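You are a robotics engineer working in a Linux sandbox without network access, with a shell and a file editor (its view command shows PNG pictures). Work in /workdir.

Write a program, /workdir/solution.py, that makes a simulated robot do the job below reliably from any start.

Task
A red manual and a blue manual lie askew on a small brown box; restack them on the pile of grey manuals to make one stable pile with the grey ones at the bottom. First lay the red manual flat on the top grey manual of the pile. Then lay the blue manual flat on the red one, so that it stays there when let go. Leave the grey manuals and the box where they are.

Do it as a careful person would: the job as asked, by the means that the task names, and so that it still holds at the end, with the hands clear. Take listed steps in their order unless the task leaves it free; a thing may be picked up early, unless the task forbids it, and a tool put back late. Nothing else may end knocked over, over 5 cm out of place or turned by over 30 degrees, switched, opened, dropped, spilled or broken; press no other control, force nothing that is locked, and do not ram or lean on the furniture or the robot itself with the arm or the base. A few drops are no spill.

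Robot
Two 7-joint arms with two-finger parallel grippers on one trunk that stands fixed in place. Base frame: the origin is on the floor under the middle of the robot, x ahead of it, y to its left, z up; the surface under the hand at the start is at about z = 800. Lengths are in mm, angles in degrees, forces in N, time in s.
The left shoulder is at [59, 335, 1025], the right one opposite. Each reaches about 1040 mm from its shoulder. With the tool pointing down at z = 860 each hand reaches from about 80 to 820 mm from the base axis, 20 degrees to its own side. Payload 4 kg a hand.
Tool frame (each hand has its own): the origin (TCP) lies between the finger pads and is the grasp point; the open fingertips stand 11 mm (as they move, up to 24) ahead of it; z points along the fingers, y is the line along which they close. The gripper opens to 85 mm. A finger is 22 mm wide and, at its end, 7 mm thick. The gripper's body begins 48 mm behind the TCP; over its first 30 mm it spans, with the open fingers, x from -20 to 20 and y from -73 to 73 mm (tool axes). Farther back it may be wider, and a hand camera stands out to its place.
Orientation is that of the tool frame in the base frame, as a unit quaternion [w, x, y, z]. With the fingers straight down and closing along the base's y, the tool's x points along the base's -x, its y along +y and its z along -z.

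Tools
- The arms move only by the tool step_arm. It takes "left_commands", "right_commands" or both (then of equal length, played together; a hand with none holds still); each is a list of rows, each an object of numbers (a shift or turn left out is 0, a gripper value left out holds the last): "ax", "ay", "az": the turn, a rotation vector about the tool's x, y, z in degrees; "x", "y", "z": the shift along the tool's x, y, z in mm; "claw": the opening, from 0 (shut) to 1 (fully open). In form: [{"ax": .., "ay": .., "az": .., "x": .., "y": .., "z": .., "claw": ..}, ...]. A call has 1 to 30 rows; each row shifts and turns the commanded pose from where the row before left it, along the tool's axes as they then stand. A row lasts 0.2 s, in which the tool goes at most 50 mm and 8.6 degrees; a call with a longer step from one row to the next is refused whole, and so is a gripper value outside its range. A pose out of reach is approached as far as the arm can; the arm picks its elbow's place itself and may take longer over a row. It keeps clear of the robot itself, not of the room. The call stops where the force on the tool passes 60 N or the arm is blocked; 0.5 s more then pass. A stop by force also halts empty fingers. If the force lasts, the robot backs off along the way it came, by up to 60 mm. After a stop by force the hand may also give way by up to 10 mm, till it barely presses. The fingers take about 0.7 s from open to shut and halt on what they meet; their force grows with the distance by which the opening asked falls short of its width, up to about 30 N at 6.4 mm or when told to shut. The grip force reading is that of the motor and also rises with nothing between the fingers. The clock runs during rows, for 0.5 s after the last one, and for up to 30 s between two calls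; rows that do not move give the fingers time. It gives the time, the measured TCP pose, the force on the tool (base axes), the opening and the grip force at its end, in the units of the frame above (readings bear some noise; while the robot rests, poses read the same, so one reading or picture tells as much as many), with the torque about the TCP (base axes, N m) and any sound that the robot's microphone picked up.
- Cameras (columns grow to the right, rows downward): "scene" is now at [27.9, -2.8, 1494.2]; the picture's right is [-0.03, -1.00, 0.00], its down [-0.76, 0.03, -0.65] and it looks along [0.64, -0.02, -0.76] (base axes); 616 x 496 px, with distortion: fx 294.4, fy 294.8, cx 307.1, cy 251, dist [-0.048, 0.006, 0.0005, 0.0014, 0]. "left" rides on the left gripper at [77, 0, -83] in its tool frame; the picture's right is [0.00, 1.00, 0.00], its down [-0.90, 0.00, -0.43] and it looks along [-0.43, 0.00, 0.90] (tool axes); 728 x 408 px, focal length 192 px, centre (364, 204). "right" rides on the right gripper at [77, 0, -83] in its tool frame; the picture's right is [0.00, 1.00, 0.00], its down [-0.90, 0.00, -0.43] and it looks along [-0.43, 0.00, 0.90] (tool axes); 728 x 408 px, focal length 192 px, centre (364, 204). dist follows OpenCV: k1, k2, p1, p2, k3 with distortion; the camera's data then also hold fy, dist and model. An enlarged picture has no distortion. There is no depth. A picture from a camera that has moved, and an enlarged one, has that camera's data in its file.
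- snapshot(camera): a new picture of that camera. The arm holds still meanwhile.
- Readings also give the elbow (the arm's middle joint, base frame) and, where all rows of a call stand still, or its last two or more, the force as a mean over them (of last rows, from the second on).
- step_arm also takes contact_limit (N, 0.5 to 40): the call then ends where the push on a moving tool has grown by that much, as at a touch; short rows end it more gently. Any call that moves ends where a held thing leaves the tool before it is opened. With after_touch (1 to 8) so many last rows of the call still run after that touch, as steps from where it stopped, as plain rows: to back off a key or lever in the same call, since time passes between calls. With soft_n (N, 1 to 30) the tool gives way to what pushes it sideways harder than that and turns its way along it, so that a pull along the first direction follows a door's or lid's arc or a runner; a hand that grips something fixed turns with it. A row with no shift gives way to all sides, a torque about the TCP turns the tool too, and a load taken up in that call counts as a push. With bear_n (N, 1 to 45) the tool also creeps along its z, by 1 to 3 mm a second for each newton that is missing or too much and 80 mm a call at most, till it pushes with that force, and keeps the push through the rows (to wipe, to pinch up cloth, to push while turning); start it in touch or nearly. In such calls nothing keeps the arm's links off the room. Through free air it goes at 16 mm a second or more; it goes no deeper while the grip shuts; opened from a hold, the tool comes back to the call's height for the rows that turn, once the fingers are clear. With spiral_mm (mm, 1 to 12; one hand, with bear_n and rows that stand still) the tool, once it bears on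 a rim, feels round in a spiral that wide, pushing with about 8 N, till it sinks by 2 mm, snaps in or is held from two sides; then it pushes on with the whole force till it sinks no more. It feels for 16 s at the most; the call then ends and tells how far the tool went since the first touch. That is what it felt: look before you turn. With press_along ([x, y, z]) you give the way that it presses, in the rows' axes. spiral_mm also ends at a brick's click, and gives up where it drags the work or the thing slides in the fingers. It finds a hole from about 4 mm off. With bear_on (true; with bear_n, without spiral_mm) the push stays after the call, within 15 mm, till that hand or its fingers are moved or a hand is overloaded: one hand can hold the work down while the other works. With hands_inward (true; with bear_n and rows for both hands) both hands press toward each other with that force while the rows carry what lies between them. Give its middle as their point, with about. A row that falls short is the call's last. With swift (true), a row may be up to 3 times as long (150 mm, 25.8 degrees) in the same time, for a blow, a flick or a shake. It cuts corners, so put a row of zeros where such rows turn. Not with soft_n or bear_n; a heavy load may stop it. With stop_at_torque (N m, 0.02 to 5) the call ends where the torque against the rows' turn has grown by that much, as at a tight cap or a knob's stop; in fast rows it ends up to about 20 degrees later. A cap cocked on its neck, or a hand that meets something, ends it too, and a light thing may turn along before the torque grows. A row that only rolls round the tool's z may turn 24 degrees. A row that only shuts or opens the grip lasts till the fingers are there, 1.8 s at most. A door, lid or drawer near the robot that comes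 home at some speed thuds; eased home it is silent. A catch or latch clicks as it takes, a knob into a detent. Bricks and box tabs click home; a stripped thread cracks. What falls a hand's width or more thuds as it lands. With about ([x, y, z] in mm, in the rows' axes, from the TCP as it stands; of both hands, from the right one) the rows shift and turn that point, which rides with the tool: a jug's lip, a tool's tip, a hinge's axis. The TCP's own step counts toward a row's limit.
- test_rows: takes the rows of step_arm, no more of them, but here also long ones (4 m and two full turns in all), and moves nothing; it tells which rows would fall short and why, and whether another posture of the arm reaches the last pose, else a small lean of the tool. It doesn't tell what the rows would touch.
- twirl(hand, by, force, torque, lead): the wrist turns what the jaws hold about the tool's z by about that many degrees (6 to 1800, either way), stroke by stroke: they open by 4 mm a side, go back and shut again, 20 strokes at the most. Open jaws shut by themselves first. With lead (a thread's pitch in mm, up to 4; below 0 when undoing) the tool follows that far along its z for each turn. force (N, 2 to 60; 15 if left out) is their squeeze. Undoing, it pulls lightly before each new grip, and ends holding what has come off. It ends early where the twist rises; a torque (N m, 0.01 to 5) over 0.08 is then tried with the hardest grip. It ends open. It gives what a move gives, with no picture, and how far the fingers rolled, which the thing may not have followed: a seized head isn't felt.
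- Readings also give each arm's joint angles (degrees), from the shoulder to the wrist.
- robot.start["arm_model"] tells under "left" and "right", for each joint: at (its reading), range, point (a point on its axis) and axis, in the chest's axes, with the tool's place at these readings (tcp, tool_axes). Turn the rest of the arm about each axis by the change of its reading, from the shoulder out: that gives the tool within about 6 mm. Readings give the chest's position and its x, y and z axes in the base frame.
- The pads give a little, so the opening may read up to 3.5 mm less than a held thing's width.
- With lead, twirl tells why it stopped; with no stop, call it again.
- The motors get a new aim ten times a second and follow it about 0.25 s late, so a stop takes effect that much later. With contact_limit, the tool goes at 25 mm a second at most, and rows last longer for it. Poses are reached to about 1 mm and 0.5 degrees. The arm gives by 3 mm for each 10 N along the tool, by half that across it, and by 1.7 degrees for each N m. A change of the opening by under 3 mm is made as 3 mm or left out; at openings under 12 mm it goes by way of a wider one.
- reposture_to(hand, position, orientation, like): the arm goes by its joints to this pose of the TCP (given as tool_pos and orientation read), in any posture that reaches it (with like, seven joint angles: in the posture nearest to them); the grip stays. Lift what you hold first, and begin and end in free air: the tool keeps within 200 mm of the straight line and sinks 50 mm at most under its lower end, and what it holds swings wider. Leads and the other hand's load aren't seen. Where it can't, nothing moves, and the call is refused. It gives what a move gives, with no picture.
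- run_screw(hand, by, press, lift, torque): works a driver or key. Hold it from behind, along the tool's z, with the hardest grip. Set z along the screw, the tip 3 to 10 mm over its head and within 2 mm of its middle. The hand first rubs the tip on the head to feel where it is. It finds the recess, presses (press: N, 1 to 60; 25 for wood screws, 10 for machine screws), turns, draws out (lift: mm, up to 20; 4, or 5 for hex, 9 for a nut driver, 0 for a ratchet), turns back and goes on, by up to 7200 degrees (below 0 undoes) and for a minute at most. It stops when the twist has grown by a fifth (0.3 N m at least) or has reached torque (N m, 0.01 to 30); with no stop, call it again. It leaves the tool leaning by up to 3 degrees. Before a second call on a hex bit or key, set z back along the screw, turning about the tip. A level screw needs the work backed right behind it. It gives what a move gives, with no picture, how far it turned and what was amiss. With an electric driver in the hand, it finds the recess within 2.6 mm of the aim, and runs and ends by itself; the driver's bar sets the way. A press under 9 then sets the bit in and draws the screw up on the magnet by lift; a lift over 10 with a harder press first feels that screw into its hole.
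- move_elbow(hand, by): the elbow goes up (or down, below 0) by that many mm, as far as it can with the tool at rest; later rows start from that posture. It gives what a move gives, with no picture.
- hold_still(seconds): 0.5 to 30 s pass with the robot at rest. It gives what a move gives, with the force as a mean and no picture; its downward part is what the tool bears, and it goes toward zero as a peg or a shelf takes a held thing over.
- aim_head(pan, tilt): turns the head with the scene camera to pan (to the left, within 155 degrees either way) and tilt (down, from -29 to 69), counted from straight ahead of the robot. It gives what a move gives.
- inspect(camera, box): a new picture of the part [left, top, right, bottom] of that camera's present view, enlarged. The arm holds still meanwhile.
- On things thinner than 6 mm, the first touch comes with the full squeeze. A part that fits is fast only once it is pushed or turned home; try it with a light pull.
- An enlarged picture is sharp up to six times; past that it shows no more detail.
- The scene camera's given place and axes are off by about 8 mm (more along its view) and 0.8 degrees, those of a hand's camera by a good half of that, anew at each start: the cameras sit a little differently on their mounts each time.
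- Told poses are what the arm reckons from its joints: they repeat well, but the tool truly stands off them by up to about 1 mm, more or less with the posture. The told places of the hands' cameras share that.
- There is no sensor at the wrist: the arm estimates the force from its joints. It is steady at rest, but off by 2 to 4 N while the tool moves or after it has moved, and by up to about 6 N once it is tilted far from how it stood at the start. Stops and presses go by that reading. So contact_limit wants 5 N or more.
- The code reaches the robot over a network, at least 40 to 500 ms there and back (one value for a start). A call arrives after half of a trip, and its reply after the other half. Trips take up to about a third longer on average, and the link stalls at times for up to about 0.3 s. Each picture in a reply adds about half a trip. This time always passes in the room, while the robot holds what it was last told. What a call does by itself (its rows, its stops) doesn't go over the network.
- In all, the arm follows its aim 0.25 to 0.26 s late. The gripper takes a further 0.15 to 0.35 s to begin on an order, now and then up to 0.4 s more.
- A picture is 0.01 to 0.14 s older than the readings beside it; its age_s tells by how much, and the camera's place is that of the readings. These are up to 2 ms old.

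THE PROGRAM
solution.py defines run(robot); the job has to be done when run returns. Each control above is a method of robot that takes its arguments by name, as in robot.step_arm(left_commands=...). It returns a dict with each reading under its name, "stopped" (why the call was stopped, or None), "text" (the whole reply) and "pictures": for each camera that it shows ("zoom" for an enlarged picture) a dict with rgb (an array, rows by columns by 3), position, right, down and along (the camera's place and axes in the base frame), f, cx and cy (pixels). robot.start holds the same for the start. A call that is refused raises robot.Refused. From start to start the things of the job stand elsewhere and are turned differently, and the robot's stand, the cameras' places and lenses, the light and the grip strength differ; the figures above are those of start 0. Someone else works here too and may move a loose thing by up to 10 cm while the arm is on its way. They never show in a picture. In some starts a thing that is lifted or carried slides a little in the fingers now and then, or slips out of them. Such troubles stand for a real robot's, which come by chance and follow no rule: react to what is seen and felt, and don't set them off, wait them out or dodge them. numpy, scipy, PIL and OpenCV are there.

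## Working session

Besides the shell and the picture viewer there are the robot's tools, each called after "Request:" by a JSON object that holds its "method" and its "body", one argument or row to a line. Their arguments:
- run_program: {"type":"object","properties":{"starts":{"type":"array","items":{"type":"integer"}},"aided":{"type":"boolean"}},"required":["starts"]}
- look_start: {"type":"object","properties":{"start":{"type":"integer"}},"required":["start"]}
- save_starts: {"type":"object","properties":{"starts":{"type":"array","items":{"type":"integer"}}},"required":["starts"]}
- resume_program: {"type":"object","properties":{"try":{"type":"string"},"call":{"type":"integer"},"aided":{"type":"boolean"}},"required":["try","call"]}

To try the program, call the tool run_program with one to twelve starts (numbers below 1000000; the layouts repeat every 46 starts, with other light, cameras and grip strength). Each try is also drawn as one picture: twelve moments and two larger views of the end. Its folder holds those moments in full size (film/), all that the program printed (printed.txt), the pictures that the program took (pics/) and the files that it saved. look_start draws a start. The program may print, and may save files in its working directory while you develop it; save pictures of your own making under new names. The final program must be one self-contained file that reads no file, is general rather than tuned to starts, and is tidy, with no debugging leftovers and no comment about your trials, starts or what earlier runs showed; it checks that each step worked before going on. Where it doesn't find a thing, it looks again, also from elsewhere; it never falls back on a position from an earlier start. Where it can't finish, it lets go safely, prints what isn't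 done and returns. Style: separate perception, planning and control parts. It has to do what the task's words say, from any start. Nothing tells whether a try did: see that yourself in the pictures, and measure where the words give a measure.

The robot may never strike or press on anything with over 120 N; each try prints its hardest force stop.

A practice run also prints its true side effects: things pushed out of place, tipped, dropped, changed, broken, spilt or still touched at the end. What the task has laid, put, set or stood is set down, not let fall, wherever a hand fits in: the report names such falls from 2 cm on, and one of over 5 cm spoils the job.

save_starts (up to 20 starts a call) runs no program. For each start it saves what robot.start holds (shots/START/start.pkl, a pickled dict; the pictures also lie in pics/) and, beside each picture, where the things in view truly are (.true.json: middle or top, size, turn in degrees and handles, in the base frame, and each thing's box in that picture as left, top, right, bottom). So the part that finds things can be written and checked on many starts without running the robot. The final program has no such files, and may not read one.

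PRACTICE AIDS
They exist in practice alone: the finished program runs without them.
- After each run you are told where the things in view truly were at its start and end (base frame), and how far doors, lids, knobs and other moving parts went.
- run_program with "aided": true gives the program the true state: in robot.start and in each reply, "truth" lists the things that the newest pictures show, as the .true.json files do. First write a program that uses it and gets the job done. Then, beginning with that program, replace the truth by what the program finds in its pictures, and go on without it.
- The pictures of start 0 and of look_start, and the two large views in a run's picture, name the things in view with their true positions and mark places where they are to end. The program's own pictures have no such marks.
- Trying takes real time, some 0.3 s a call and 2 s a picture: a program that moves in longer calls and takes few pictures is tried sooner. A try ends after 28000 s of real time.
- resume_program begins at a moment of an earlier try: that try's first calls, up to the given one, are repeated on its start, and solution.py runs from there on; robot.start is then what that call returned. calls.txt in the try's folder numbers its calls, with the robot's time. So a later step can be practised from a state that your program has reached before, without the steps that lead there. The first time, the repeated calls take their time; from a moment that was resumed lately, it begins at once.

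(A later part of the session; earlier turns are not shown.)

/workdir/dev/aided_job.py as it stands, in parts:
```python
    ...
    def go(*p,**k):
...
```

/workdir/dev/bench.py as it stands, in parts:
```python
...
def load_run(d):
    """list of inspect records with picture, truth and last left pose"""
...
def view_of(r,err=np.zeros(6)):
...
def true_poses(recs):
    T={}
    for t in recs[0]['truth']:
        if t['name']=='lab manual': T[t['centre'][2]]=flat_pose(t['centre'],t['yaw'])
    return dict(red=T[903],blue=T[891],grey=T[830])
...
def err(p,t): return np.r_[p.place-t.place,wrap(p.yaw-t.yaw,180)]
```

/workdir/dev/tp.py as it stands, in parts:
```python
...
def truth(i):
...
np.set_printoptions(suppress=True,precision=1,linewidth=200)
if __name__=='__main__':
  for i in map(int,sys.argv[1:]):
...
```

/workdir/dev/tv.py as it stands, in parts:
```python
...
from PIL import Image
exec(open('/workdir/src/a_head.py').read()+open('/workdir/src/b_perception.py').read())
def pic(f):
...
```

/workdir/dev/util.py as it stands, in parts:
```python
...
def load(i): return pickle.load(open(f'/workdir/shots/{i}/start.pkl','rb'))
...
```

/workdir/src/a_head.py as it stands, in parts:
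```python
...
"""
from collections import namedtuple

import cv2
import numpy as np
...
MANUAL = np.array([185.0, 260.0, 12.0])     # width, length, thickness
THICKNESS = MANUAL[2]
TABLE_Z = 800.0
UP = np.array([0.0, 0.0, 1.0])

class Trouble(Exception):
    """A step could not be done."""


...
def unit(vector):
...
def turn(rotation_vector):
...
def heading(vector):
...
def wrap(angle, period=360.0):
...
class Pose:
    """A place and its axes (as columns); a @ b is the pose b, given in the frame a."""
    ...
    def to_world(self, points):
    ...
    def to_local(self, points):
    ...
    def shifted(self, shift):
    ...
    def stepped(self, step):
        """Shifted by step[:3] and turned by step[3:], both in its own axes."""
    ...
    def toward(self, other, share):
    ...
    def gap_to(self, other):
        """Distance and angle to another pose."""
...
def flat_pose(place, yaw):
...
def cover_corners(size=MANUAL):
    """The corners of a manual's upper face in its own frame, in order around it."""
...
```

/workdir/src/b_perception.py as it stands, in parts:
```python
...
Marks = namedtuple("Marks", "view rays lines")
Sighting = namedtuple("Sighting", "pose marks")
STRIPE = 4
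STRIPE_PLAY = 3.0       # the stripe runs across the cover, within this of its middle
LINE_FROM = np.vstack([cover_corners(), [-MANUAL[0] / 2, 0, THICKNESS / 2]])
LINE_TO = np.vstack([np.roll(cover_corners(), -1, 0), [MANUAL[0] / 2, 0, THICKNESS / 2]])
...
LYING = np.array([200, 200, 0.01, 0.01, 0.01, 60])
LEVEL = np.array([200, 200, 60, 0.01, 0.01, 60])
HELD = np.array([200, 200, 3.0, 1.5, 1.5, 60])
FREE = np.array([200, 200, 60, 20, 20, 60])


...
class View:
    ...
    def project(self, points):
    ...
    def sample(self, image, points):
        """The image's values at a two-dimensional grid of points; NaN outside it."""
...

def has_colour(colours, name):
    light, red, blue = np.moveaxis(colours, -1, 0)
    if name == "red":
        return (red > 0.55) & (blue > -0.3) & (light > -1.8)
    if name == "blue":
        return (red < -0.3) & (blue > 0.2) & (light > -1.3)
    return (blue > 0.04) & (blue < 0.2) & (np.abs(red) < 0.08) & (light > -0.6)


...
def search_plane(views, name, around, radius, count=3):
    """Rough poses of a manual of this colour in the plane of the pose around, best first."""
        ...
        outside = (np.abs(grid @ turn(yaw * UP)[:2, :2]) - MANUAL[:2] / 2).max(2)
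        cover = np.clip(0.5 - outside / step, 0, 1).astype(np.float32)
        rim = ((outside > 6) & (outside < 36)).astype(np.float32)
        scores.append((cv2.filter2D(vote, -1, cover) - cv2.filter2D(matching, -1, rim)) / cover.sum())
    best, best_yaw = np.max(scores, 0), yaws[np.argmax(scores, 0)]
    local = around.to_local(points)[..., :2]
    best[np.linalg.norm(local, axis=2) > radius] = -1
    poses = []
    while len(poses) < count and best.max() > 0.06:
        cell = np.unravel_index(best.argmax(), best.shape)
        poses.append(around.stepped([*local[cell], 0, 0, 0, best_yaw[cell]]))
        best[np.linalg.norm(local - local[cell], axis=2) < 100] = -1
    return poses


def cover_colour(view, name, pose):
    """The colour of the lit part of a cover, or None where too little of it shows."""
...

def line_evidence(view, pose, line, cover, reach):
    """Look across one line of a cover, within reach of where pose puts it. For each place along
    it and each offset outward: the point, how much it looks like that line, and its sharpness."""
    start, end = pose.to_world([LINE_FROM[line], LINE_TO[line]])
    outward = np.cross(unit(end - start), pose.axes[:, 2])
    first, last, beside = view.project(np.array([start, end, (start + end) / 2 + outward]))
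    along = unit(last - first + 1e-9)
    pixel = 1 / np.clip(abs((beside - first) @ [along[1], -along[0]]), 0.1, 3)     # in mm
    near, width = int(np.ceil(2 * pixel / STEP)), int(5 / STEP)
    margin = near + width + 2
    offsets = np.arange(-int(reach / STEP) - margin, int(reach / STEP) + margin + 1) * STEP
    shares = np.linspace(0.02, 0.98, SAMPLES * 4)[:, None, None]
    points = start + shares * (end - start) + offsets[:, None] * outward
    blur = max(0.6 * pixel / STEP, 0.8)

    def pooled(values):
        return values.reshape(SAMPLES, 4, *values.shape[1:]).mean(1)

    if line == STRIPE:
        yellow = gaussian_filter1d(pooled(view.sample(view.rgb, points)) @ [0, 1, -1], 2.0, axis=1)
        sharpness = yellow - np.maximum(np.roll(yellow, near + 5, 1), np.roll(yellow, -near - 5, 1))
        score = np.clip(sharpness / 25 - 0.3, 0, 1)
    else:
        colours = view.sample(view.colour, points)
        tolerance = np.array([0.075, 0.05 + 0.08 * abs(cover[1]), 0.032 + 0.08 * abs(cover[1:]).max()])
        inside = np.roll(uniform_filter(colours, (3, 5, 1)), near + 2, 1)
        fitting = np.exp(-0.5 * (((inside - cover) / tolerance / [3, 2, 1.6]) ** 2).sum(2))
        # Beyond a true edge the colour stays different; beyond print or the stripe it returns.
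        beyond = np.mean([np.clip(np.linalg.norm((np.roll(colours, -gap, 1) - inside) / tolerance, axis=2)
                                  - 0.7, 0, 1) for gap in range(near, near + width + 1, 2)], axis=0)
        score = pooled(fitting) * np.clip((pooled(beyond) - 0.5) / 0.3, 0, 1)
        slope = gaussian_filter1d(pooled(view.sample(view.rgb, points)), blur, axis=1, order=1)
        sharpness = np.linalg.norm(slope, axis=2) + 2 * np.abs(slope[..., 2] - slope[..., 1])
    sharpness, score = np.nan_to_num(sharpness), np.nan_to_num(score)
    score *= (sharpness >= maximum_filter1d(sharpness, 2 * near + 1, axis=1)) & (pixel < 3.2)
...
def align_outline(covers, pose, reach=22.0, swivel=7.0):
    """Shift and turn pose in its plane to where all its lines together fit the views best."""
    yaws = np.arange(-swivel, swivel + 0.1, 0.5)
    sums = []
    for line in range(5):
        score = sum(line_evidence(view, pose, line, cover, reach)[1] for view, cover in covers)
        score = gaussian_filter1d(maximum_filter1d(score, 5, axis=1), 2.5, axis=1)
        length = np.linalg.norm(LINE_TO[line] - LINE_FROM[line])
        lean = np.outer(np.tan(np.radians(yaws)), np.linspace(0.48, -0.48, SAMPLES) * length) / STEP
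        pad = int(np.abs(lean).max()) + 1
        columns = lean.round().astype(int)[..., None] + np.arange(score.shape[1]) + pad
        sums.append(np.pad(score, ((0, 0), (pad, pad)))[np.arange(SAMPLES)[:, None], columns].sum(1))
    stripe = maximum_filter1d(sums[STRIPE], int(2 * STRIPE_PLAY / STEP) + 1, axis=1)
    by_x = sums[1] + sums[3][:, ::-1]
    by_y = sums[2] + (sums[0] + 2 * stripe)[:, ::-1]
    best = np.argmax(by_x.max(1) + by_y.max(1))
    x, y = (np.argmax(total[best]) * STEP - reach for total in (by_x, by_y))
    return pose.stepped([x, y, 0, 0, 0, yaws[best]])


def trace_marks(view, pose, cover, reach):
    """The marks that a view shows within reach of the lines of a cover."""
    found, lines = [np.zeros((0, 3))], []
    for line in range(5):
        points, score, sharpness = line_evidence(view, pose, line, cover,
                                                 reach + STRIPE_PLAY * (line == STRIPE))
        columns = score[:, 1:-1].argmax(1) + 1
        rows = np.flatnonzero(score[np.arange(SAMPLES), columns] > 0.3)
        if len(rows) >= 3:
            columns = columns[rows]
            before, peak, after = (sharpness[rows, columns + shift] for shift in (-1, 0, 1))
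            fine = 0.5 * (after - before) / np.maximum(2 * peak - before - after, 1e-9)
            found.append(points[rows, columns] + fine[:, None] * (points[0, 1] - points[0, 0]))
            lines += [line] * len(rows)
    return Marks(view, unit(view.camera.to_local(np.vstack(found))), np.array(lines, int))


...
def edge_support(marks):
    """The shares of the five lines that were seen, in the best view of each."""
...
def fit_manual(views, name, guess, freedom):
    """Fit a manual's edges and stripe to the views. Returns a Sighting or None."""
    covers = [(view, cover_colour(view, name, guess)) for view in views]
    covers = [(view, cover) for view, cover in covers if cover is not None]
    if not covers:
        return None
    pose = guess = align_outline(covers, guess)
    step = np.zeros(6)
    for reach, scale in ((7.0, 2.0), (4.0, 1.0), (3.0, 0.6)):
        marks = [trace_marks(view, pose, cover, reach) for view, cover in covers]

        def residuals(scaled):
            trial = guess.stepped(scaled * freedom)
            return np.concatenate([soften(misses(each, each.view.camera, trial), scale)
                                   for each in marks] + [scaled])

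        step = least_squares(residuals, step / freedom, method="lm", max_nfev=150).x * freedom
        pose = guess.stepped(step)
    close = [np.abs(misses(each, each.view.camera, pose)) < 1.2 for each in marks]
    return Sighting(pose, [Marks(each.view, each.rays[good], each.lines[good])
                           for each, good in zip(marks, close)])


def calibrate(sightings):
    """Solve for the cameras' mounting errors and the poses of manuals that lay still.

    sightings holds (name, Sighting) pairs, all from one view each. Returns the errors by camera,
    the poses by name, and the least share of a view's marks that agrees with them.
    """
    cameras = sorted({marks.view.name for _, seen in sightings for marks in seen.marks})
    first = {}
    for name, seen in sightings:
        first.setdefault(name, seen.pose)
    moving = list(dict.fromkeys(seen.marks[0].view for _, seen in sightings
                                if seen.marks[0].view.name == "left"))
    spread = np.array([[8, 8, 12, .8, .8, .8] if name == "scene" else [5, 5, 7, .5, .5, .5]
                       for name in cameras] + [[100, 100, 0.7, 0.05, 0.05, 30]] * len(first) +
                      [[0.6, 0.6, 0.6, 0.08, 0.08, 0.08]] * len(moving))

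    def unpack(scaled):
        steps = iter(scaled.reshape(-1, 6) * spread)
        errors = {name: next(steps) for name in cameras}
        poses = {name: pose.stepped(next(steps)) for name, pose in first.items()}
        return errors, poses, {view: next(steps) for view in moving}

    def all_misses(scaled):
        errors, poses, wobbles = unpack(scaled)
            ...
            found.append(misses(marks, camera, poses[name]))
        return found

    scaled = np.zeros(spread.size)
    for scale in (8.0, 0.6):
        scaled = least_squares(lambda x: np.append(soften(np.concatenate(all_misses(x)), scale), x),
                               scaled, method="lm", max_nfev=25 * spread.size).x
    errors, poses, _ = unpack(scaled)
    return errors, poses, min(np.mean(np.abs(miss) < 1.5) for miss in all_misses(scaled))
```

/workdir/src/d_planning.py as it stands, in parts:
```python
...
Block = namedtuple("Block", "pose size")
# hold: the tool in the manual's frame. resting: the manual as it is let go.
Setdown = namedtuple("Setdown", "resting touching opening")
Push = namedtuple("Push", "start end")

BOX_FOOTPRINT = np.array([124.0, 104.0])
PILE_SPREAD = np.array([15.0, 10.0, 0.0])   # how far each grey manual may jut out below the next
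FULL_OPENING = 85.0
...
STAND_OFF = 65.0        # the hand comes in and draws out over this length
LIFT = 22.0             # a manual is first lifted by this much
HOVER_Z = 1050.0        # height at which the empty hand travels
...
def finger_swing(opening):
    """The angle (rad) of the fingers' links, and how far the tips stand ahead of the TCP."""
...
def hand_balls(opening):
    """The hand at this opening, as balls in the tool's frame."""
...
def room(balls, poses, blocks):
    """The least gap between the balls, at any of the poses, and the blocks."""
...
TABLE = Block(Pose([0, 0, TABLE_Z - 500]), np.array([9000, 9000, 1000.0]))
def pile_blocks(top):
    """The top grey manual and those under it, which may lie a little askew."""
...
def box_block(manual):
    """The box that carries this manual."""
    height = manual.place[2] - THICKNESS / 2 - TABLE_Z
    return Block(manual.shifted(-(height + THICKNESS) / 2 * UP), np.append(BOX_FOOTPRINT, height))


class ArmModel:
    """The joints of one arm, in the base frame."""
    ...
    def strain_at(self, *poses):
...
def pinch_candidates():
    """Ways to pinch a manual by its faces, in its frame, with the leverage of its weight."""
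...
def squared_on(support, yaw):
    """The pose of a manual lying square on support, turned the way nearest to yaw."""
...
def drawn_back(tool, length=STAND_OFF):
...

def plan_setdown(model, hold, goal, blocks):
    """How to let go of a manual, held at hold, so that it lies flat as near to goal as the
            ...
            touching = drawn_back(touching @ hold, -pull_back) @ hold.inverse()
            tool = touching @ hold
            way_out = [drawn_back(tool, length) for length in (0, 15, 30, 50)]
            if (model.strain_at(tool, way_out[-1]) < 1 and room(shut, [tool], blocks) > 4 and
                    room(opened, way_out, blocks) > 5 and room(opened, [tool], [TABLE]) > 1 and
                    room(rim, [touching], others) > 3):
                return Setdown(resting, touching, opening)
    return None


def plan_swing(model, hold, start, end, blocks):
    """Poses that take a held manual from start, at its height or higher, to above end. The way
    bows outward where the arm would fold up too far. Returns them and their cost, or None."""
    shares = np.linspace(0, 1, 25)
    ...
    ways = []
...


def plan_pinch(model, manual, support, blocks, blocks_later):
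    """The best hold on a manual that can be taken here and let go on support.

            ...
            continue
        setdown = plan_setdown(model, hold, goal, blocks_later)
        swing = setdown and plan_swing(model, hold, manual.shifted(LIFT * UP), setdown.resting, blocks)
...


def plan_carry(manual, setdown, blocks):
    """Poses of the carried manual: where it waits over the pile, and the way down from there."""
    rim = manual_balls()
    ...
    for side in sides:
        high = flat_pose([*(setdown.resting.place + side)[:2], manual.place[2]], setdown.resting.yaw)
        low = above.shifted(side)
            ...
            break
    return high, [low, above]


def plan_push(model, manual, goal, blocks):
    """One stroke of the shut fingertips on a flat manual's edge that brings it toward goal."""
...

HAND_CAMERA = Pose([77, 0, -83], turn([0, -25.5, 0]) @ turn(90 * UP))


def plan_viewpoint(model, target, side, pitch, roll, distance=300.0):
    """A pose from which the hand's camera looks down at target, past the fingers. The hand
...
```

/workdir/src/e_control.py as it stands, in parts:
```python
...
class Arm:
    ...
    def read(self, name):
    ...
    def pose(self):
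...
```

View /workdir/tmp/m.png

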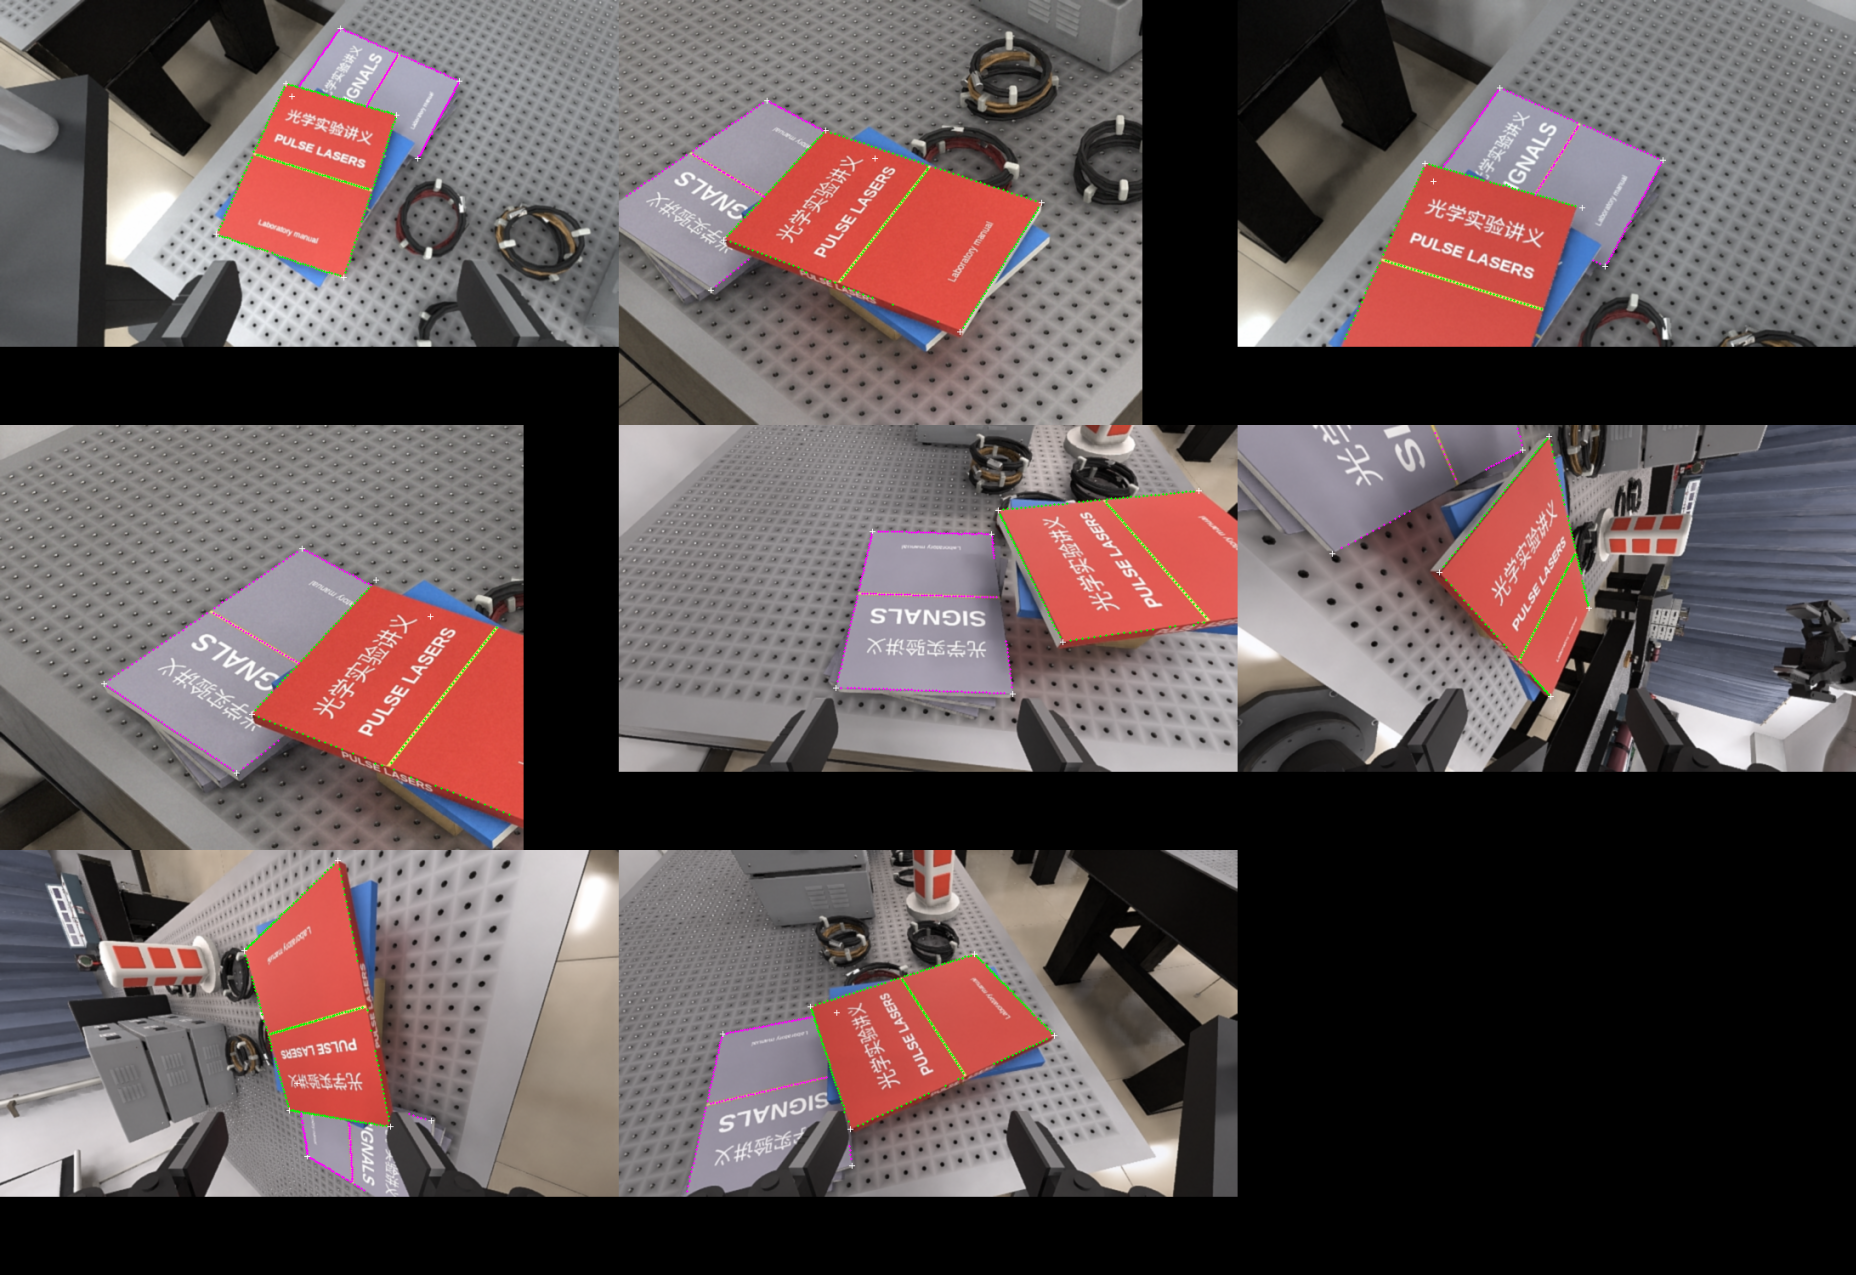

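```bash
cd /workdir; sed -i 's/while len(poses) < count and best.max() > 0.06:/while len(poses) < count and best.max() > -0.1:/' src/b_perception.py; cd dev; cat > t2.py <<'EOF'
from bench import *
def calib(d):
    recs=load_run(d); T=true_poses(recs); S=[]
    k=max(i for i,r in enumerate(recs) if r['cam']=='left')
    for r in recs[1:k+1]:
        v=view_of(r)
        for name in ('red','grey'):
            g=search_plane([v],name,T[name].stepped([15,-10,0,0,0,20]),70,1)
            s=g and fit_manual([v],name,g[0],LEVEL)
            if s and np.sort(edge_support(s.marks)[:4])[1]>.15 and edge_support(s.marks)[4]>.3: S.append((name,Sighting(flat_pose([*s.pose.place[:2],T[name].place[2]],T[name].yaw+wrap(s.pose.yaw-T[name].yaw,180)),s.marks)))
    t=time.time(); E,P,q=calibrate(S)
    return recs,T,E,P,q,len(S),time.time()-t,k
if __name__=='__main__':
  for d in sys.argv[1:]:
    recs,T,E,P,q,n,t,k=calib(d); pickle.dump(E,open(d+'/E.pkl','wb'))
    V=[view_of(r,E[r['cam']]) for r in recs[k+1:k+3] if r['cam']!='left'][:len(E)-1]
    g=search_plane(V,'blue',P['red'].shifted(-12*UP),60,1); s=g and fit_manual(V,'blue',g[0],LYING)
    print(d[-11:],n,'%.2f %.0fs'%(q,t),'red',err(P['red'],T['red']),'grey',err(P['grey'],T['grey']),'L',E['left'],'S',E['scene'])
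    print('      blue',g and err(g[0],T['blue']),s and (err(s.pose,T['blue']),(edge_support(s.marks)*100).astype(int)))
EOF
python3 t2.py ../runs/007_* ../runs/006_*
```

```text
007_start10 11 1.00 2s red [-0.5  0.1 -0.3 -0.1] grey [-0.2  0.1 -0.5 -0.1] L [-2.   0.6 -5.  -0.4 -0.  -0.5] S [ 2.  -1.9 -9.1 -0.3  1.1 -0.3]
      blue [ 5.6  1.8 -0.3 -0.1] (array([-0.2,  0. , -0.3, -0.2]), array([45, 50, 18, 20,  6]))
007_start11 9 1.00 1s red [-1.1  0.4 -0.2 -0.1] grey [-0.7  0.4 -0.4 -0.1] L [ 0.1  0.7 -7.  -0.3  0.3  0.4] S [-0.4 -2.5  8.6  0.5  0.5 -0.3]
      blue [ 5.   2.1 -0.2 -0.1] (array([-0.8,  0.3, -0.2, -0.2]), array([45, 54, 18, 20,  6]))
007_start12 10 0.99 1s red [-1.   0.9 -0.2 -0. ] grey [-0.1  0.5 -0.4 -0. ] L [-0.3 -3.  -3.  -0.3 -0.2  0.5] S [-2.4  3.5 -1.  -0.8  0.7  0.4]
      blue [ 5.1  2.6 -0.2 -0. ] (array([-0.9,  0.8, -0.2, -0.1]), array([45, 52, 20, 18,  8]))
007_start16 11 0.98 1s red [ 0.1  1.9 -0.5  0. ] grey [-0.5  1.4 -0.3  0.1] L [ 1.   1.4 -2.3 -0.1 -0.   0. ] S [-11.2  -2.4 -18.    0.3   0.6   0.1]
      blue [ 6.2  3.6 -0.5  0. ] (array([ 0.2,  1.8, -0.5, -0.1]), array([45, 50, 18, 18,  8]))
/007_start5 8 0.82 1s red [ 0.2 -0.2 -0.6 -0.1] grey [-0.1 -0.8  0.2 -0.1] L [ 1.   1.2  7.3  0.2  0.3 -0. ] S [-13.5  -7.9 -11.    0.6  -0.3  -0.6]
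      blue [ 5.7 -3.2 -0.6 -0.1] (array([ 0.3, -0.1, -0.6, -0.2]), array([45, 52, 20, 20,  6]))
/007_start8 10 0.98 1s red [-1.5  1.3 -0.7 -0.1] grey [-0.7  1.1 -0.4  0. ] L [-1.1  2.3 -8.  -0.2  0.1 -0.1] S [-2.8  4.6 -5.6  0.3  0.6 -0.4]
      blue [ 4.6  3.1 -0.7 -0.1] (array([-1.2,  1. , -0.7, -0.1]), array([45, 47, 18, 18,  8]))
/006_start1 6 1.00 1s red [-0.3  0.9 -0.4 -0. ] grey [ 0.2  0.2 -0.2  0. ] L [ 1.2  1.   3.1 -0.8  0.1  0.1] S [-7.1  4.5  1.7 -0.4 -0.5  0.3]
      blue [ 5.8  2.6 -0.4 -0. ] (array([-0.2,  0.7, -0.4, -0.1]), array([45, 39, 14, 18,  6]))
/006_start2 8 1.00 1s red [-0.6 -0.7 -0.2 -0.1] grey [ 0.8 -0.3 -0.2 -0.1] L [-2.   2.2  9.7  0.  -0.1  0. ] S [-4.   3.2  3.5 -0.3  0.4 -0.1]
      blue [ 5.6  1.  -0.2 -0.1] (array([-0.6, -0.9, -0.2, -0.1]), array([47, 39, 14, 18,  4]))
/006_start3 6 1.00 1s red [-0.4  0.6 -0.7 -0. ] grey [ 0.5  0.7 -0.2 -0. ] L [ 2.2 -2.6 -3.3 -0.   0.1 -0.3] S [-5.3  0.  -1.  -0.5 -0.  -0.4]
      blue [ 5.8  2.3 -0.7 -0. ] (array([-0.3,  0.5, -0.7, -0.1]), array([45, 39, 14, 18,  6]))
/006_start4 8 1.00 0s red [ 0.5 -0.8 -0.2 -0.1] grey [ 0.7 -1.   0.  -0. ] L [ 0.4 -1.7  3.2 -0.1  0.4  0.1] S [-5.  -1.   2.4 -0.2  0.3 -0.1]
      blue [ 6.6  0.9 -0.1 -0.1] (array([ 0.7, -1. , -0.1, -0.1]), array([45, 39, 12, 18,  4]))
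/006_start6 8 0.99 1s red [-0.1  1.2 -0.4  0. ] grey [ 1.1  1.2 -0.3  0. ] L [-7.5 -0.7 -3.8  0.6  0.4  0.1] S [ -3.2   0.8 -12.3   0.2   0.7  -0.6]
      blue [ 6.   2.9 -0.4  0. ] (array([-0. ,  1. , -0.4, -0. ]), array([47, 41, 14, 18,  6]))
/006_start7 6 0.97 1s red [-0.   2.9 -0.2  0.1] grey [-1.1  2.6 -0.2  0.1] L [-2.   1.6 -3.  -0.1  0.1 -0.2] S [ 4.9 -1.6 -4.5 -0.9  0.4 -0.7]
      blue [ 6.1  4.7 -0.2  0.1] (array([ 0.1,  2.9, -0.2, -0. ]), array([45, 37, 12, 20,  6]))
```

```bash
cd /workdir/dev; cat > t3.py <<'EOF'
from bench import *
rng=np.random.default_rng(0)
def label(truth,state):
    ms=[t for t in truth if t['name']=='lab manual' and t['centre'][2]>825]; out={}
    for t in ms:
        if abs(t['centre'][2]-830)<2: out['grey']=t
    return ms,out
for d in sys.argv[1:]:
    recs=load_run(d); E=pickle.load(open(d+'/E.pkl','rb')); T=true_poses(recs); k=max(i for i,r in enumerate(recs) if r['cam']=='left')
    rest=recs[k+1:]; stage='red'
    print(d)
    for a,b in zip(rest[::2],rest[1::2]):
        V=[view_of(r,E[r['cam']]) for r in (a,b)]
        ms={tuple(t['centre']):t for r in (a,b) for t in r['truth'] if t['name']=='lab manual' and t['centre'][2]>825}.values()
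        line=[]
        for t in ms:
            z=t['centre'][2]; p=flat_pose(t['centre'],t['yaw'])
            if abs(z-842)<1 and abs(wrap(t['yaw']-T['grey'].yaw,180))<8: stage='blue'
            name='grey' if abs(z-830)<1 else 'red' if abs(z-842)<1 else 'blue' if (stage=='blue' or (abs(z-891)<1 and p.gap_to(T['blue'])[0]<2)) else 'red'
            uv=V[1].project(p.place)
            if np.abs(uv-[308,248]).max()>130 or t['tilt']>3: continue
            g=p.stepped(rng.uniform(-1,1,6)*[14,14,0,0,0,5]); s=fit_manual(V,name,g,LYING if t['tilt']==0 and z in(830,842,854,891,903) else HELD)
            if not s: line.append(f'{name}{z:.0f} None'); continue
            e=err(s.pose,p); sup=(edge_support(s.marks)*10).round().astype(int)
            bad=np.abs(e).max()>3.2
            if bad or sup.sum()<22: line.append(f"{name}{z:.0f}{'!!'+str(e) if bad else ''}{sup}")
        if line: print('  ',b['n'],' '.join(line))
EOF
python3 t3.py ../runs/007_*
```

```text
../runs/007_start10
   20 blue891[5 5 2 2 1]
   24 blue891[5 5 2 2 1]
   29 blue891[5 5 2 2 1]
   33 blue891[5 5 2 2 1]
   36 blue891[6 5 2 3 1]
   53 grey830[10  2  0  4  0]
   62 grey830!![ -1.1 -14.9   0.   -0.2][4 0 0 7 9]
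   78 grey830 None
   83 red842!![-20.1   2.6  -0.   -0.2][0 0 0 3 9] grey830!![  1.7 -12.6   0.   -0.1][3 0 0 5 1]
   86 red842[ 0 10  0  0  6] grey830!![-13.    3.1   0.   -0.9][ 0  0  0  1 10]
   94 grey830!![ 1.1  5.4 -0.   1. ][0 0 1 1 2]
../runs/007_start11
   20 blue891[5 5 2 2 1]
   24 blue891[5 5 2 2 1]
   29 blue891[5 5 2 2 1]
   33 blue891!![-17.2  16.3   0.   14.8][ 0  0  0  1 10]
   36 blue891[7 5 2 3 1]
   53 grey830[10  1  0  1  0]
   62 grey830!![ -1.7 -12.9   0.   -0.9][2 0 0 3 9]
   78 grey830 None
   83 red842!![ 1.6 -6.   0.  -1.4][0 0 3 2 1] grey830!![-24.5   6.3  -0.  -29. ][0 1 0 0 0]
   86 red842!![-5.9  5.5  0.  -0.1][ 0  1  0  0 10] grey830!![-25.4  -7.1   0.   -1.2][0 1 0 0 9]
   93 red842[10  8  1  0  0] grey830!![-10.  -44.2   0.    1.7][0 0 4 0 0]
../runs/007_start12
   20 blue891[5 5 2 2 1]
   24 blue891[5 4 2 2 1]
   29 blue891[5 5 2 2 1]
   33 blue891[5 5 2 2 1]
   36 blue891[6 4 2 3 1]
   47 grey830[10  1  1  7  2]
   55 grey830[10  2  0  4  0]
   64 grey830!![  0.9 -13.6  -0.    0.8][3 0 0 4 9]
   80 grey830 None
   85 red842!![-18.7   2.6  -0.   -0.1][0 0 0 4 9] grey830!![ -4.3 -25.8  -0.   -4.7][5 0 0 4 2]
   89 red842!![-6.7 -2.2  0.  -1.6][ 0  0  0  0 10] grey830!![-44.5 -26.4   0.   -0.5][0 0 0 0 9]
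   97 red842[ 1 10  1  0  7] grey830!![-45.1 -36.9   0.    1.6][0 0 1 1 8]
   106 red842!![-5.4 -7.4  0.  -0.3][0 0 0 5 9] grey830!![-10.   -4.2   0.    0.9][0 0 0 3 8]
../runs/007_start16
   20 blue891[5 5 2 2 1]
   24 blue891[5 4 2 2 1]
   29 blue891[5 5 2 2 1]
   33 blue891[5 4 2 2 1]
   36 blue891[7 4 2 3 1]
   43 grey830[9 2 4 2 3]
   46 grey830[10  1  1  1  1]
   53 grey830[9 1 0 1 0]
   62 grey830!![-12.2   0.7  -0.    0.2][0 0 2 3 8]
   69 grey830!![-4.7 -1.5  0.   0.1][0 0 0 1 8]
   85 grey830 None
   90 grey830!![ 7.  -5.1 -0.   0.3][2 0 0 6 7]
   93 red842!![-22.5  13.4  -0.   -0. ][0 0 0 5 9] grey830!![ 3.2 -8.6  0.  -0. ][4 0 0 8 1]
   100 red842[10  1  0  2  4] grey830!![ 7.2 -5.3 -0.   0.1][2 0 0 6 4]
   109 red842!![-11.6   3.   -0.    0.1][ 0  0  0  6 10] grey830!![-17.6   4.4  -0.   -0.3][0 0 2 5 9]
../runs/007_start5
   20 blue891[5 5 2 2 1]
   24 blue891[5 5 2 2 1]
   29 blue891[5 5 2 2 1]
   33 blue891[5 5 2 2 1]
   36 blue891[7 4 2 1 1]
   45 grey830[10  1  1  6  2]
   52 grey830[10  2  0  3  0]
   66 grey830!![ -9.7 -10.   -0.   -0.1][2 0 0 5 9]
   83 grey830 None
   87 red842[6 0 3 6 4] grey830!![-10.   -2.7  -0.    0.4][1 0 1 5 4]
   90 red842!![-15.2  28.9   0.    0.1][0 0 0 4 4] grey830!![ -4.2 -17.4  -0.    1.9][0 1 1 0 8]
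   97 red842!![-30.5  -1.5   0.   -0.1][0 0 0 0 9] grey830!![-13.4   7.1   0.   -0.1][0 0 0 0 9]
   107 red842!![-10.    0.5  -0.   -0.3][0 0 0 2 9] grey830!![-74.8  10.1  -0.   -0.5][1 0 0 0 6]
../runs/007_start8
   20 blue891[5 4 2 2 1]
   24 blue891[5 4 2 2 1]
   29 blue891[5 4 2 2 1]
   33 blue891[5 4 2 2 1]
   36 blue891[6 4 2 3 1]
   55 grey830[10  2  0  2  0]
   65 grey830!![ -0.3 -11.8   0.    1.4][3 0 0 5 9]
   81 grey830 None
   86 red842!![ -1.5 -12.9   0.   -0.5][0 0 0 4 4] grey830!![  3.3 -16.    0.    1.6][0 0 1 4 4]
   90 red842[ 1 10  1  0  7] grey830!![-25.8  -6.7   0.    0.4][ 0  0  0  1 10]
   99 grey830!![-10.7  -5.2   0.    2.3][ 0  0  0  1 10]
   108 red842 None grey830!![-6.8  9.6 -0.   1.5][ 0  0  0  1 10]
   120 red842 None grey830!![  2.9 -14.2   0.    1.5][1 0 0 4 8]
```

```bash
cd /workdir; python3 - <<'EOF'
p='src/a_head.py'; s=open(p).read()
s=s.replace('''from collections import namedtuple
''','''from collections import namedtuple
from copy import copy
''')
s=s.replace('''TABLE_Z = 800.0
''','''BOX = np.array([120.0, 100.0, 85.0])
TABLE_Z = 800.0
''')
s=s.replace('''    """A step could not be done."""
''','''    """A step did not work; it may be tried again after a new look."""


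class Impasse(Exception):
    """The job cannot go on."""
''')
open(p,'w').write(s)

p='src/b_perception.py'; s=open(p).read()
s=s.replace('''HELD = np.array([200, 200, 3.0, 1.5, 1.5, 60])
FREE = np.array([200, 200, 60, 20, 20, 60])
''','''FREE = np.array([200, 200, 30, 10, 10, 60])

# Heights of the middle of a manual that lies on the table, on a pile or on the box.
TABLE_LEVELS = TABLE_Z + THICKNESS * np.arange(0.5, 6)
BOX_LEVELS = TABLE_Z + BOX[2] + THICKNESS * np.arange(0.5, 2)
LEVELS = np.append(TABLE_LEVELS, BOX_LEVELS)
HAND_CAMERA = Pose([77, 0, -83], turn([0, -25.5, 0]) @ turn(90 * UP))
''')
s=s.replace('''

def has_colour(''','''
    def without(self, manuals):
        """A copy in which the manuals at these poses are blanked out."""
        blanked = np.zeros(self.rgb.shape[:2], np.uint8)
        corners = np.vstack([cover_corners(MANUAL + 3), -cover_corners(MANUAL + 3)])
        for pose in manuals:
            pixels = np.clip(self.project(pose.to_world(corners)), -9999, 9999)
            cv2.fillConvexPoly(blanked, cv2.convexHull(pixels.round().astype(np.int32)), 1)
        view = copy(self)
        view.rgb, view.colour = (np.where(blanked[..., None], np.float32("nan"), image)
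                                 for image in (self.rgb, self.colour))
        return view


def has_colour(''')
s=s.replace('''        score = np.clip(sharpness / 25 - 0.3, 0, 1)
''','''        on_cover = pooled(has_colour(view.sample(view.colour, points), name))
        score = np.clip(sharpness / 25 - 0.3, 0, 1) * np.maximum(np.roll(on_cover, near + 6, 1),
                                                                 np.roll(on_cover, -near - 6, 1))
''')
s=s.replace('''def line_evidence(view, pose, line, cover, reach):''','''def line_evidence(cover, pose, line, reach):''')
s=s.replace('''    start, end = pose.to_world([LINE_FROM[line], LINE_TO[line]])
    outward''','''    view, name, colour = cover
    start, end = pose.to_world([LINE_FROM[line], LINE_TO[line]])
    outward''')
s=s.replace("0.05 + 0.08 * abs(cover[1]), 0.032 + 0.08 * abs(cover[1:]).max()]","0.05 + 0.08 * abs(colour[1]), 0.032 + 0.08 * abs(colour[1:]).max()]")
s=s.replace("(inside - cover) / tolerance","(inside - colour) / tolerance")
s=s.replace("sum(line_evidence(view, pose, line, cover, reach)[1] for view, cover in covers)","sum(line_evidence(cover, pose, line, reach)[1] for cover in covers)")
s=s.replace('''def trace_marks(view, pose, cover, reach):''','''def trace_marks(cover, pose, reach):''')
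s=s.replace('''        points, score, sharpness = line_evidence(view, pose, line, cover,
                                                 reach + STRIPE_PLAY * (line == STRIPE))''','''        points, score, sharpness = line_evidence(cover, pose, line, reach + STRIPE_PLAY * (line == STRIPE))''')
s=s.replace("return Marks(view, unit(view.camera.to_local(np.vstack(found))), np.array(lines, int))","return Marks(cover.view, unit(cover.view.camera.to_local(np.vstack(found))), np.array(lines, int))")
s=s.replace('''    covers = [(view, cover_colour(view, name, guess)) for view in views]
    covers = [(view, cover) for view, cover in covers if cover is not None]
''','''    covers = [Cover(view, name, cover_colour(view, name, guess)) for view in views]
    covers = [cover for cover in covers if cover.colour is not None]
''')
s=s.replace("marks = [trace_marks(view, pose, cover, reach) for view, cover in covers]","marks = [trace_marks(cover, pose, reach) for cover in covers]")
s=s.replace('''Sighting = namedtuple("Sighting", "pose marks")
''','''Cover = namedtuple("Cover", "view name colour")
Sighting = namedtuple("Sighting", "pose marks")
''')
s=s.replace('''def calibrate(sightings):''','''def convincing(sighting, covered=False):
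    """Whether enough of the lines were seen to fix a manual's pose; fewer do for a covered one."""
    if sighting is None:
        return False
    shares = edge_support(sighting.marks)
    across, along = shares[[1, 3]].sum(), shares[[0, 2, STRIPE]].sum()
    if covered:
        return across > 0.2 and along > 0.4
    return across > 0.6 and along > 1.0 and across + along > 2.4 and shares[STRIPE] > 0.3


def find_manual(views, name, expected, freedom, radius, covered=False):
    """A convincing Sighting at the expected pose, else within radius of it, else None."""
    sighting = fit_manual(views, name, expected, freedom)
    if convincing(sighting, covered):
        return sighting
    for guess in search_plane(views, name, expected, radius):
        sighting = fit_manual(views, name, guess, freedom)
        if convincing(sighting, covered):
            return sighting
    return None


def laid_flat(pose):
    """The pose made exactly flat if it lies at a height where a manual can rest, else None."""
    level = LEVELS[np.argmin(np.abs(LEVELS - pose.place[2]))]
    if pose.tilt < 2.5 and abs(level - pose.place[2]) < 4.5:
        return flat_pose([*pose.place[:2], level], pose.yaw)
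    return None


def calibrate(sightings):''')
s=s.replace("the poses by name, and the least share of a view's marks that agrees with them.","the poses by name, and for each sighting the share of its marks that agrees with them.")
s=s.replace('''                       for name in cameras] + [[100, 100, 0.7, 0.05, 0.05, 30]] * len(first) +
''','''                       for name in cameras] +
                      [[100, 100, 0.7 if name == "red" else 15, 0.05, 0.05, 30] for name in first] +
''')
s=s.replace("return errors, poses, min(np.mean(np.abs(miss) < 1.5) for miss in all_misses(scaled))","return errors, poses, [np.mean(np.abs(miss) < 1.5) for miss in all_misses(scaled)]")
open(p,'w').write(s)

p='src/d_planning.py'; s=open(p).read()
s=s.replace('''HAND_CAMERA = Pose([77, 0, -83], turn([0, -25.5, 0]) @ turn(90 * UP))


''','')
s=s.replace('''# hold: the tool in the manual's frame. resting: the manual as it is let go.
Setdown = namedtuple("Setdown", "resting touching opening")''','''# The manual once let go and as its far edge first touches; the opening that lowers its near
# edge; and the tool, dipped so that the lower finger is free of it.
Setdown = namedtuple("Setdown", "resting touching opening dipped")''')
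s=s.replace('''BOX_FOOTPRINT = np.array([124.0, 104.0])
''','')
s=s.replace('''    height = manual.place[2] - THICKNESS / 2 - TABLE_Z
    return Block(manual.shifted(-(height + THICKNESS) / 2 * UP), np.append(BOX_FOOTPRINT, height))''','''    return Block(manual.shifted(-(BOX[2] + THICKNESS) / 2 * UP), BOX + [4, 4, 0])''')
a=s.index("            tool = touching @ hold\n"); b=s.index("def plan_swing")
s=s[:a]+'''            tool = touching @ hold
            if (model.strain_at(tool, drawn_back(tool, 50)) >= 1 or room(shut, [tool], blocks) < 4 or
                    room(rim, [touching], others) < 3):
                continue
            dipped = plan_dip(tool, opening, resting)
            way_out = [tool] + [drawn_back(dipped, length) for length in (0, 15, 30, 50)]
            if room(opened, way_out, blocks) > 4 and room(opened, [tool, dipped], [TABLE]) > 1:
                return Setdown(resting, touching, opening, dipped)
    return None


'''+s[b:]
s=s.replace('''def plan_setdown(''','''def plan_dip(tool, opening, resting):
    """Tip the opened hand forward about its lower pad and sink it, till the pad is free of the
    resting manual. Tipping lifts the knuckles off the table."""
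    pivot = np.array([0, -opening / 2, finger_swing(opening)[1] - 22])
    dipped = tool @ Pose(pivot, turn([14, 0, 0])) @ Pose(-pivot)
    balls = hand_balls(opening)
    lower = balls[balls[:, 1] < -opening / 2 + 1]
    places = resting.to_local(dipped.to_world(lower[:, :3]))
    under = (np.abs(places[:, :2]) < MANUAL[:2] / 2 + 4 + lower[:, 3:]).all(1)
    highest = np.max(places[under, 2] + lower[under, 3], initial=-THICKNESS)
    return dipped.shifted((-THICKNESS / 2 - 4 - highest) * UP)


def plan_setdown(''')
s=s.replace('''def plan_carry(manual, setdown, blocks):
    """Poses of the carried manual: where it waits over the pile, and the way down from there."""''','''def plan_descent(setdown, height, blocks):
    """Poses of the carried manual from this height over the pile down to just above it."""''')
s=s.replace("high = flat_pose([*(setdown.resting.place + side)[:2], manual.place[2]], setdown.resting.yaw)","high = flat_pose([*(setdown.resting.place + side)[:2], height], setdown.resting.yaw)")
s=s.replace("    return high, [low, above]\n","    return [high, low, above]\n")
s=s.replace("def plan_pinch(model, manual, support, blocks, blocks_later):","def plan_pinch(model, manual, support, blocks):").replace("plan_setdown(model, hold, goal, blocks_later)","plan_setdown(model, hold, goal, blocks)")
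s=s.replace("LIFT = 22.0             # a manual is first lifted by this much","LIFT = 22.0             # a manual is first lifted by this much")
open(p,'w').write(s)
EOF
cd dev; cat > tp2.py <<'EOF'
from tp import *
for i in map(int,sys.argv[1:]):
    s=pickle.load(open(f'../shots/{i}/start.pkl','rb')); M=ArmModel(s,'left'); red,blue,grey=truth(i)
    b=[Block(blue,MANUAL),box_block(blue)]+pile_blocks(grey)
    r2=squared_on(grey,0); b2=[box_block(blue),Block(r2,MANUAL)]+pile_blocks(grey)
    for name,m,sup,B in (('red',red,grey,b),('blue',blue,r2,b2)):
        t=time.time(); p=plan_pinch(M,m,sup,B); t=time.time()-t
        if not p: print(i,name,'NONE',t); continue
        hold,goal=p; sd=plan_setdown(M,hold,goal,B); tool=m@hold; t2=sd.touching@hold
        path,st=plan_swing(M,hold,m.shifted(22*UP),sd.resting,B); pu=plan_push(M,sd.resting,goal,B); op=hand_balls(sd.opening)
        P,D,Lv=pinch_candidates(); k=np.argmin(np.linalg.norm(P-hold.place,axis=1)+np.linalg.norm(D-hold.axes[:,2],axis=1))
        print(i,name,hold.place[:2],round(heading(hold.axes[:,2])),'lev %.1f'%Lv[k],'pick %d'%(heading(tool.axes[:,2])),'place %d'%(heading(t2.axes[:,2])),'over',goal.to_local(sd.resting.place)[:2],'bow %.0f %.1f z%.0f'%(path[12].gap_to(path[0].toward(path[-1],.5))[0],st,path[0].place[2]),'table %.1f %.1f'%(room(op,[t2],[TABLE]),room(op,[sd.dipped],[TABLE])),pu and 'push %d'%heading(pu.end.axes[:,2]),'t %.1f'%t)
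EOF
python3 tp2.py 4 5 9 6 10 11 0
```

```text
4 red [-87.5 119.8] -24 lev 3.3 pick -53 place 25 over [-0. 50.] bow 90 1.0 z925 table 2.6 5.5 push -40 t 0.9
4 blue [   7.1 -114. ] 66 lev 2.1 pick 20 place -65 over [  0. -55.] bow 120 1.3 z973 table 7.4 9.9 push -41 t 15.0
5 red [-87.5 119.8] -24 lev 3.3 pick -99 place -19 over [-0. 50.] bow 0 0.0 z925 table 2.6 5.5 push -41 t 0.4
5 blue [-90.   69.1] -12 lev 2.7 pick -101 place -8 over [-45.   0.] bow 0 0.0 z913 table 11.0 20.1 push -11 t 0.2
9 red [-87.5 119.8] -24 lev 3.3 pick -53 place 25 over [-0. 50.] bow 0 0.0 z925 table 2.6 5.5 push -10 t 0.3
9 blue [-84.4  90.2] -18 lev 2.3 pick -63 place 30 over [-50.  -0.] bow 0 0.0 z913 table 10.2 17.3 push 34 t 0.4
6 red [-87.3 114.3] -18 lev 3.3 pick -48 place 31 over [-0. 55.] bow 120 0.9 z925 table 1.5 3.3 push -40 t 0.7
6 blue [-84.4  90.2] -18 lev 2.3 pick -63 place 30 over [-50.  -0.] bow 120 0.4 z913 table 10.2 17.3 push -10 t 4.4
10 red [-87.3 114.3] -18 lev 3.3 pick -48 place 31 over [-0. 55.] bow 120 0.6 z925 table 1.5 3.3 push -40 t 0.5
10 blue [-84.4  90.2] -18 lev 2.3 pick -63 place 30 over [-50.  -0.] bow 120 0.2 z913 table 10.2 17.3 push 49 t 2.8
11 red [-87.5 119.8] -24 lev 3.3 pick -53 place 25 over [-0. 50.] bow 120 1.2 z925 table 2.6 5.5 push -40 t 0.8
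11 blue [-84.4  90.2] -18 lev 2.3 pick -63 place 30 over [-50.   0.] bow 120 0.4 z913 table 10.2 17.3 push -10 t 4.8
0 red [-87.3 114.3] -18 lev 3.3 pick -48 place 31 over [-0. 55.] bow 120 0.2 z925 table 1.5 3.3 push -40 t 0.4
0 blue [-84.4  90.2] -18 lev 2.3 pick -63 place 30 over [-50.  -0.] bow 90 0.2 z913 table 10.2 17.3 push 49 t 0.6
```

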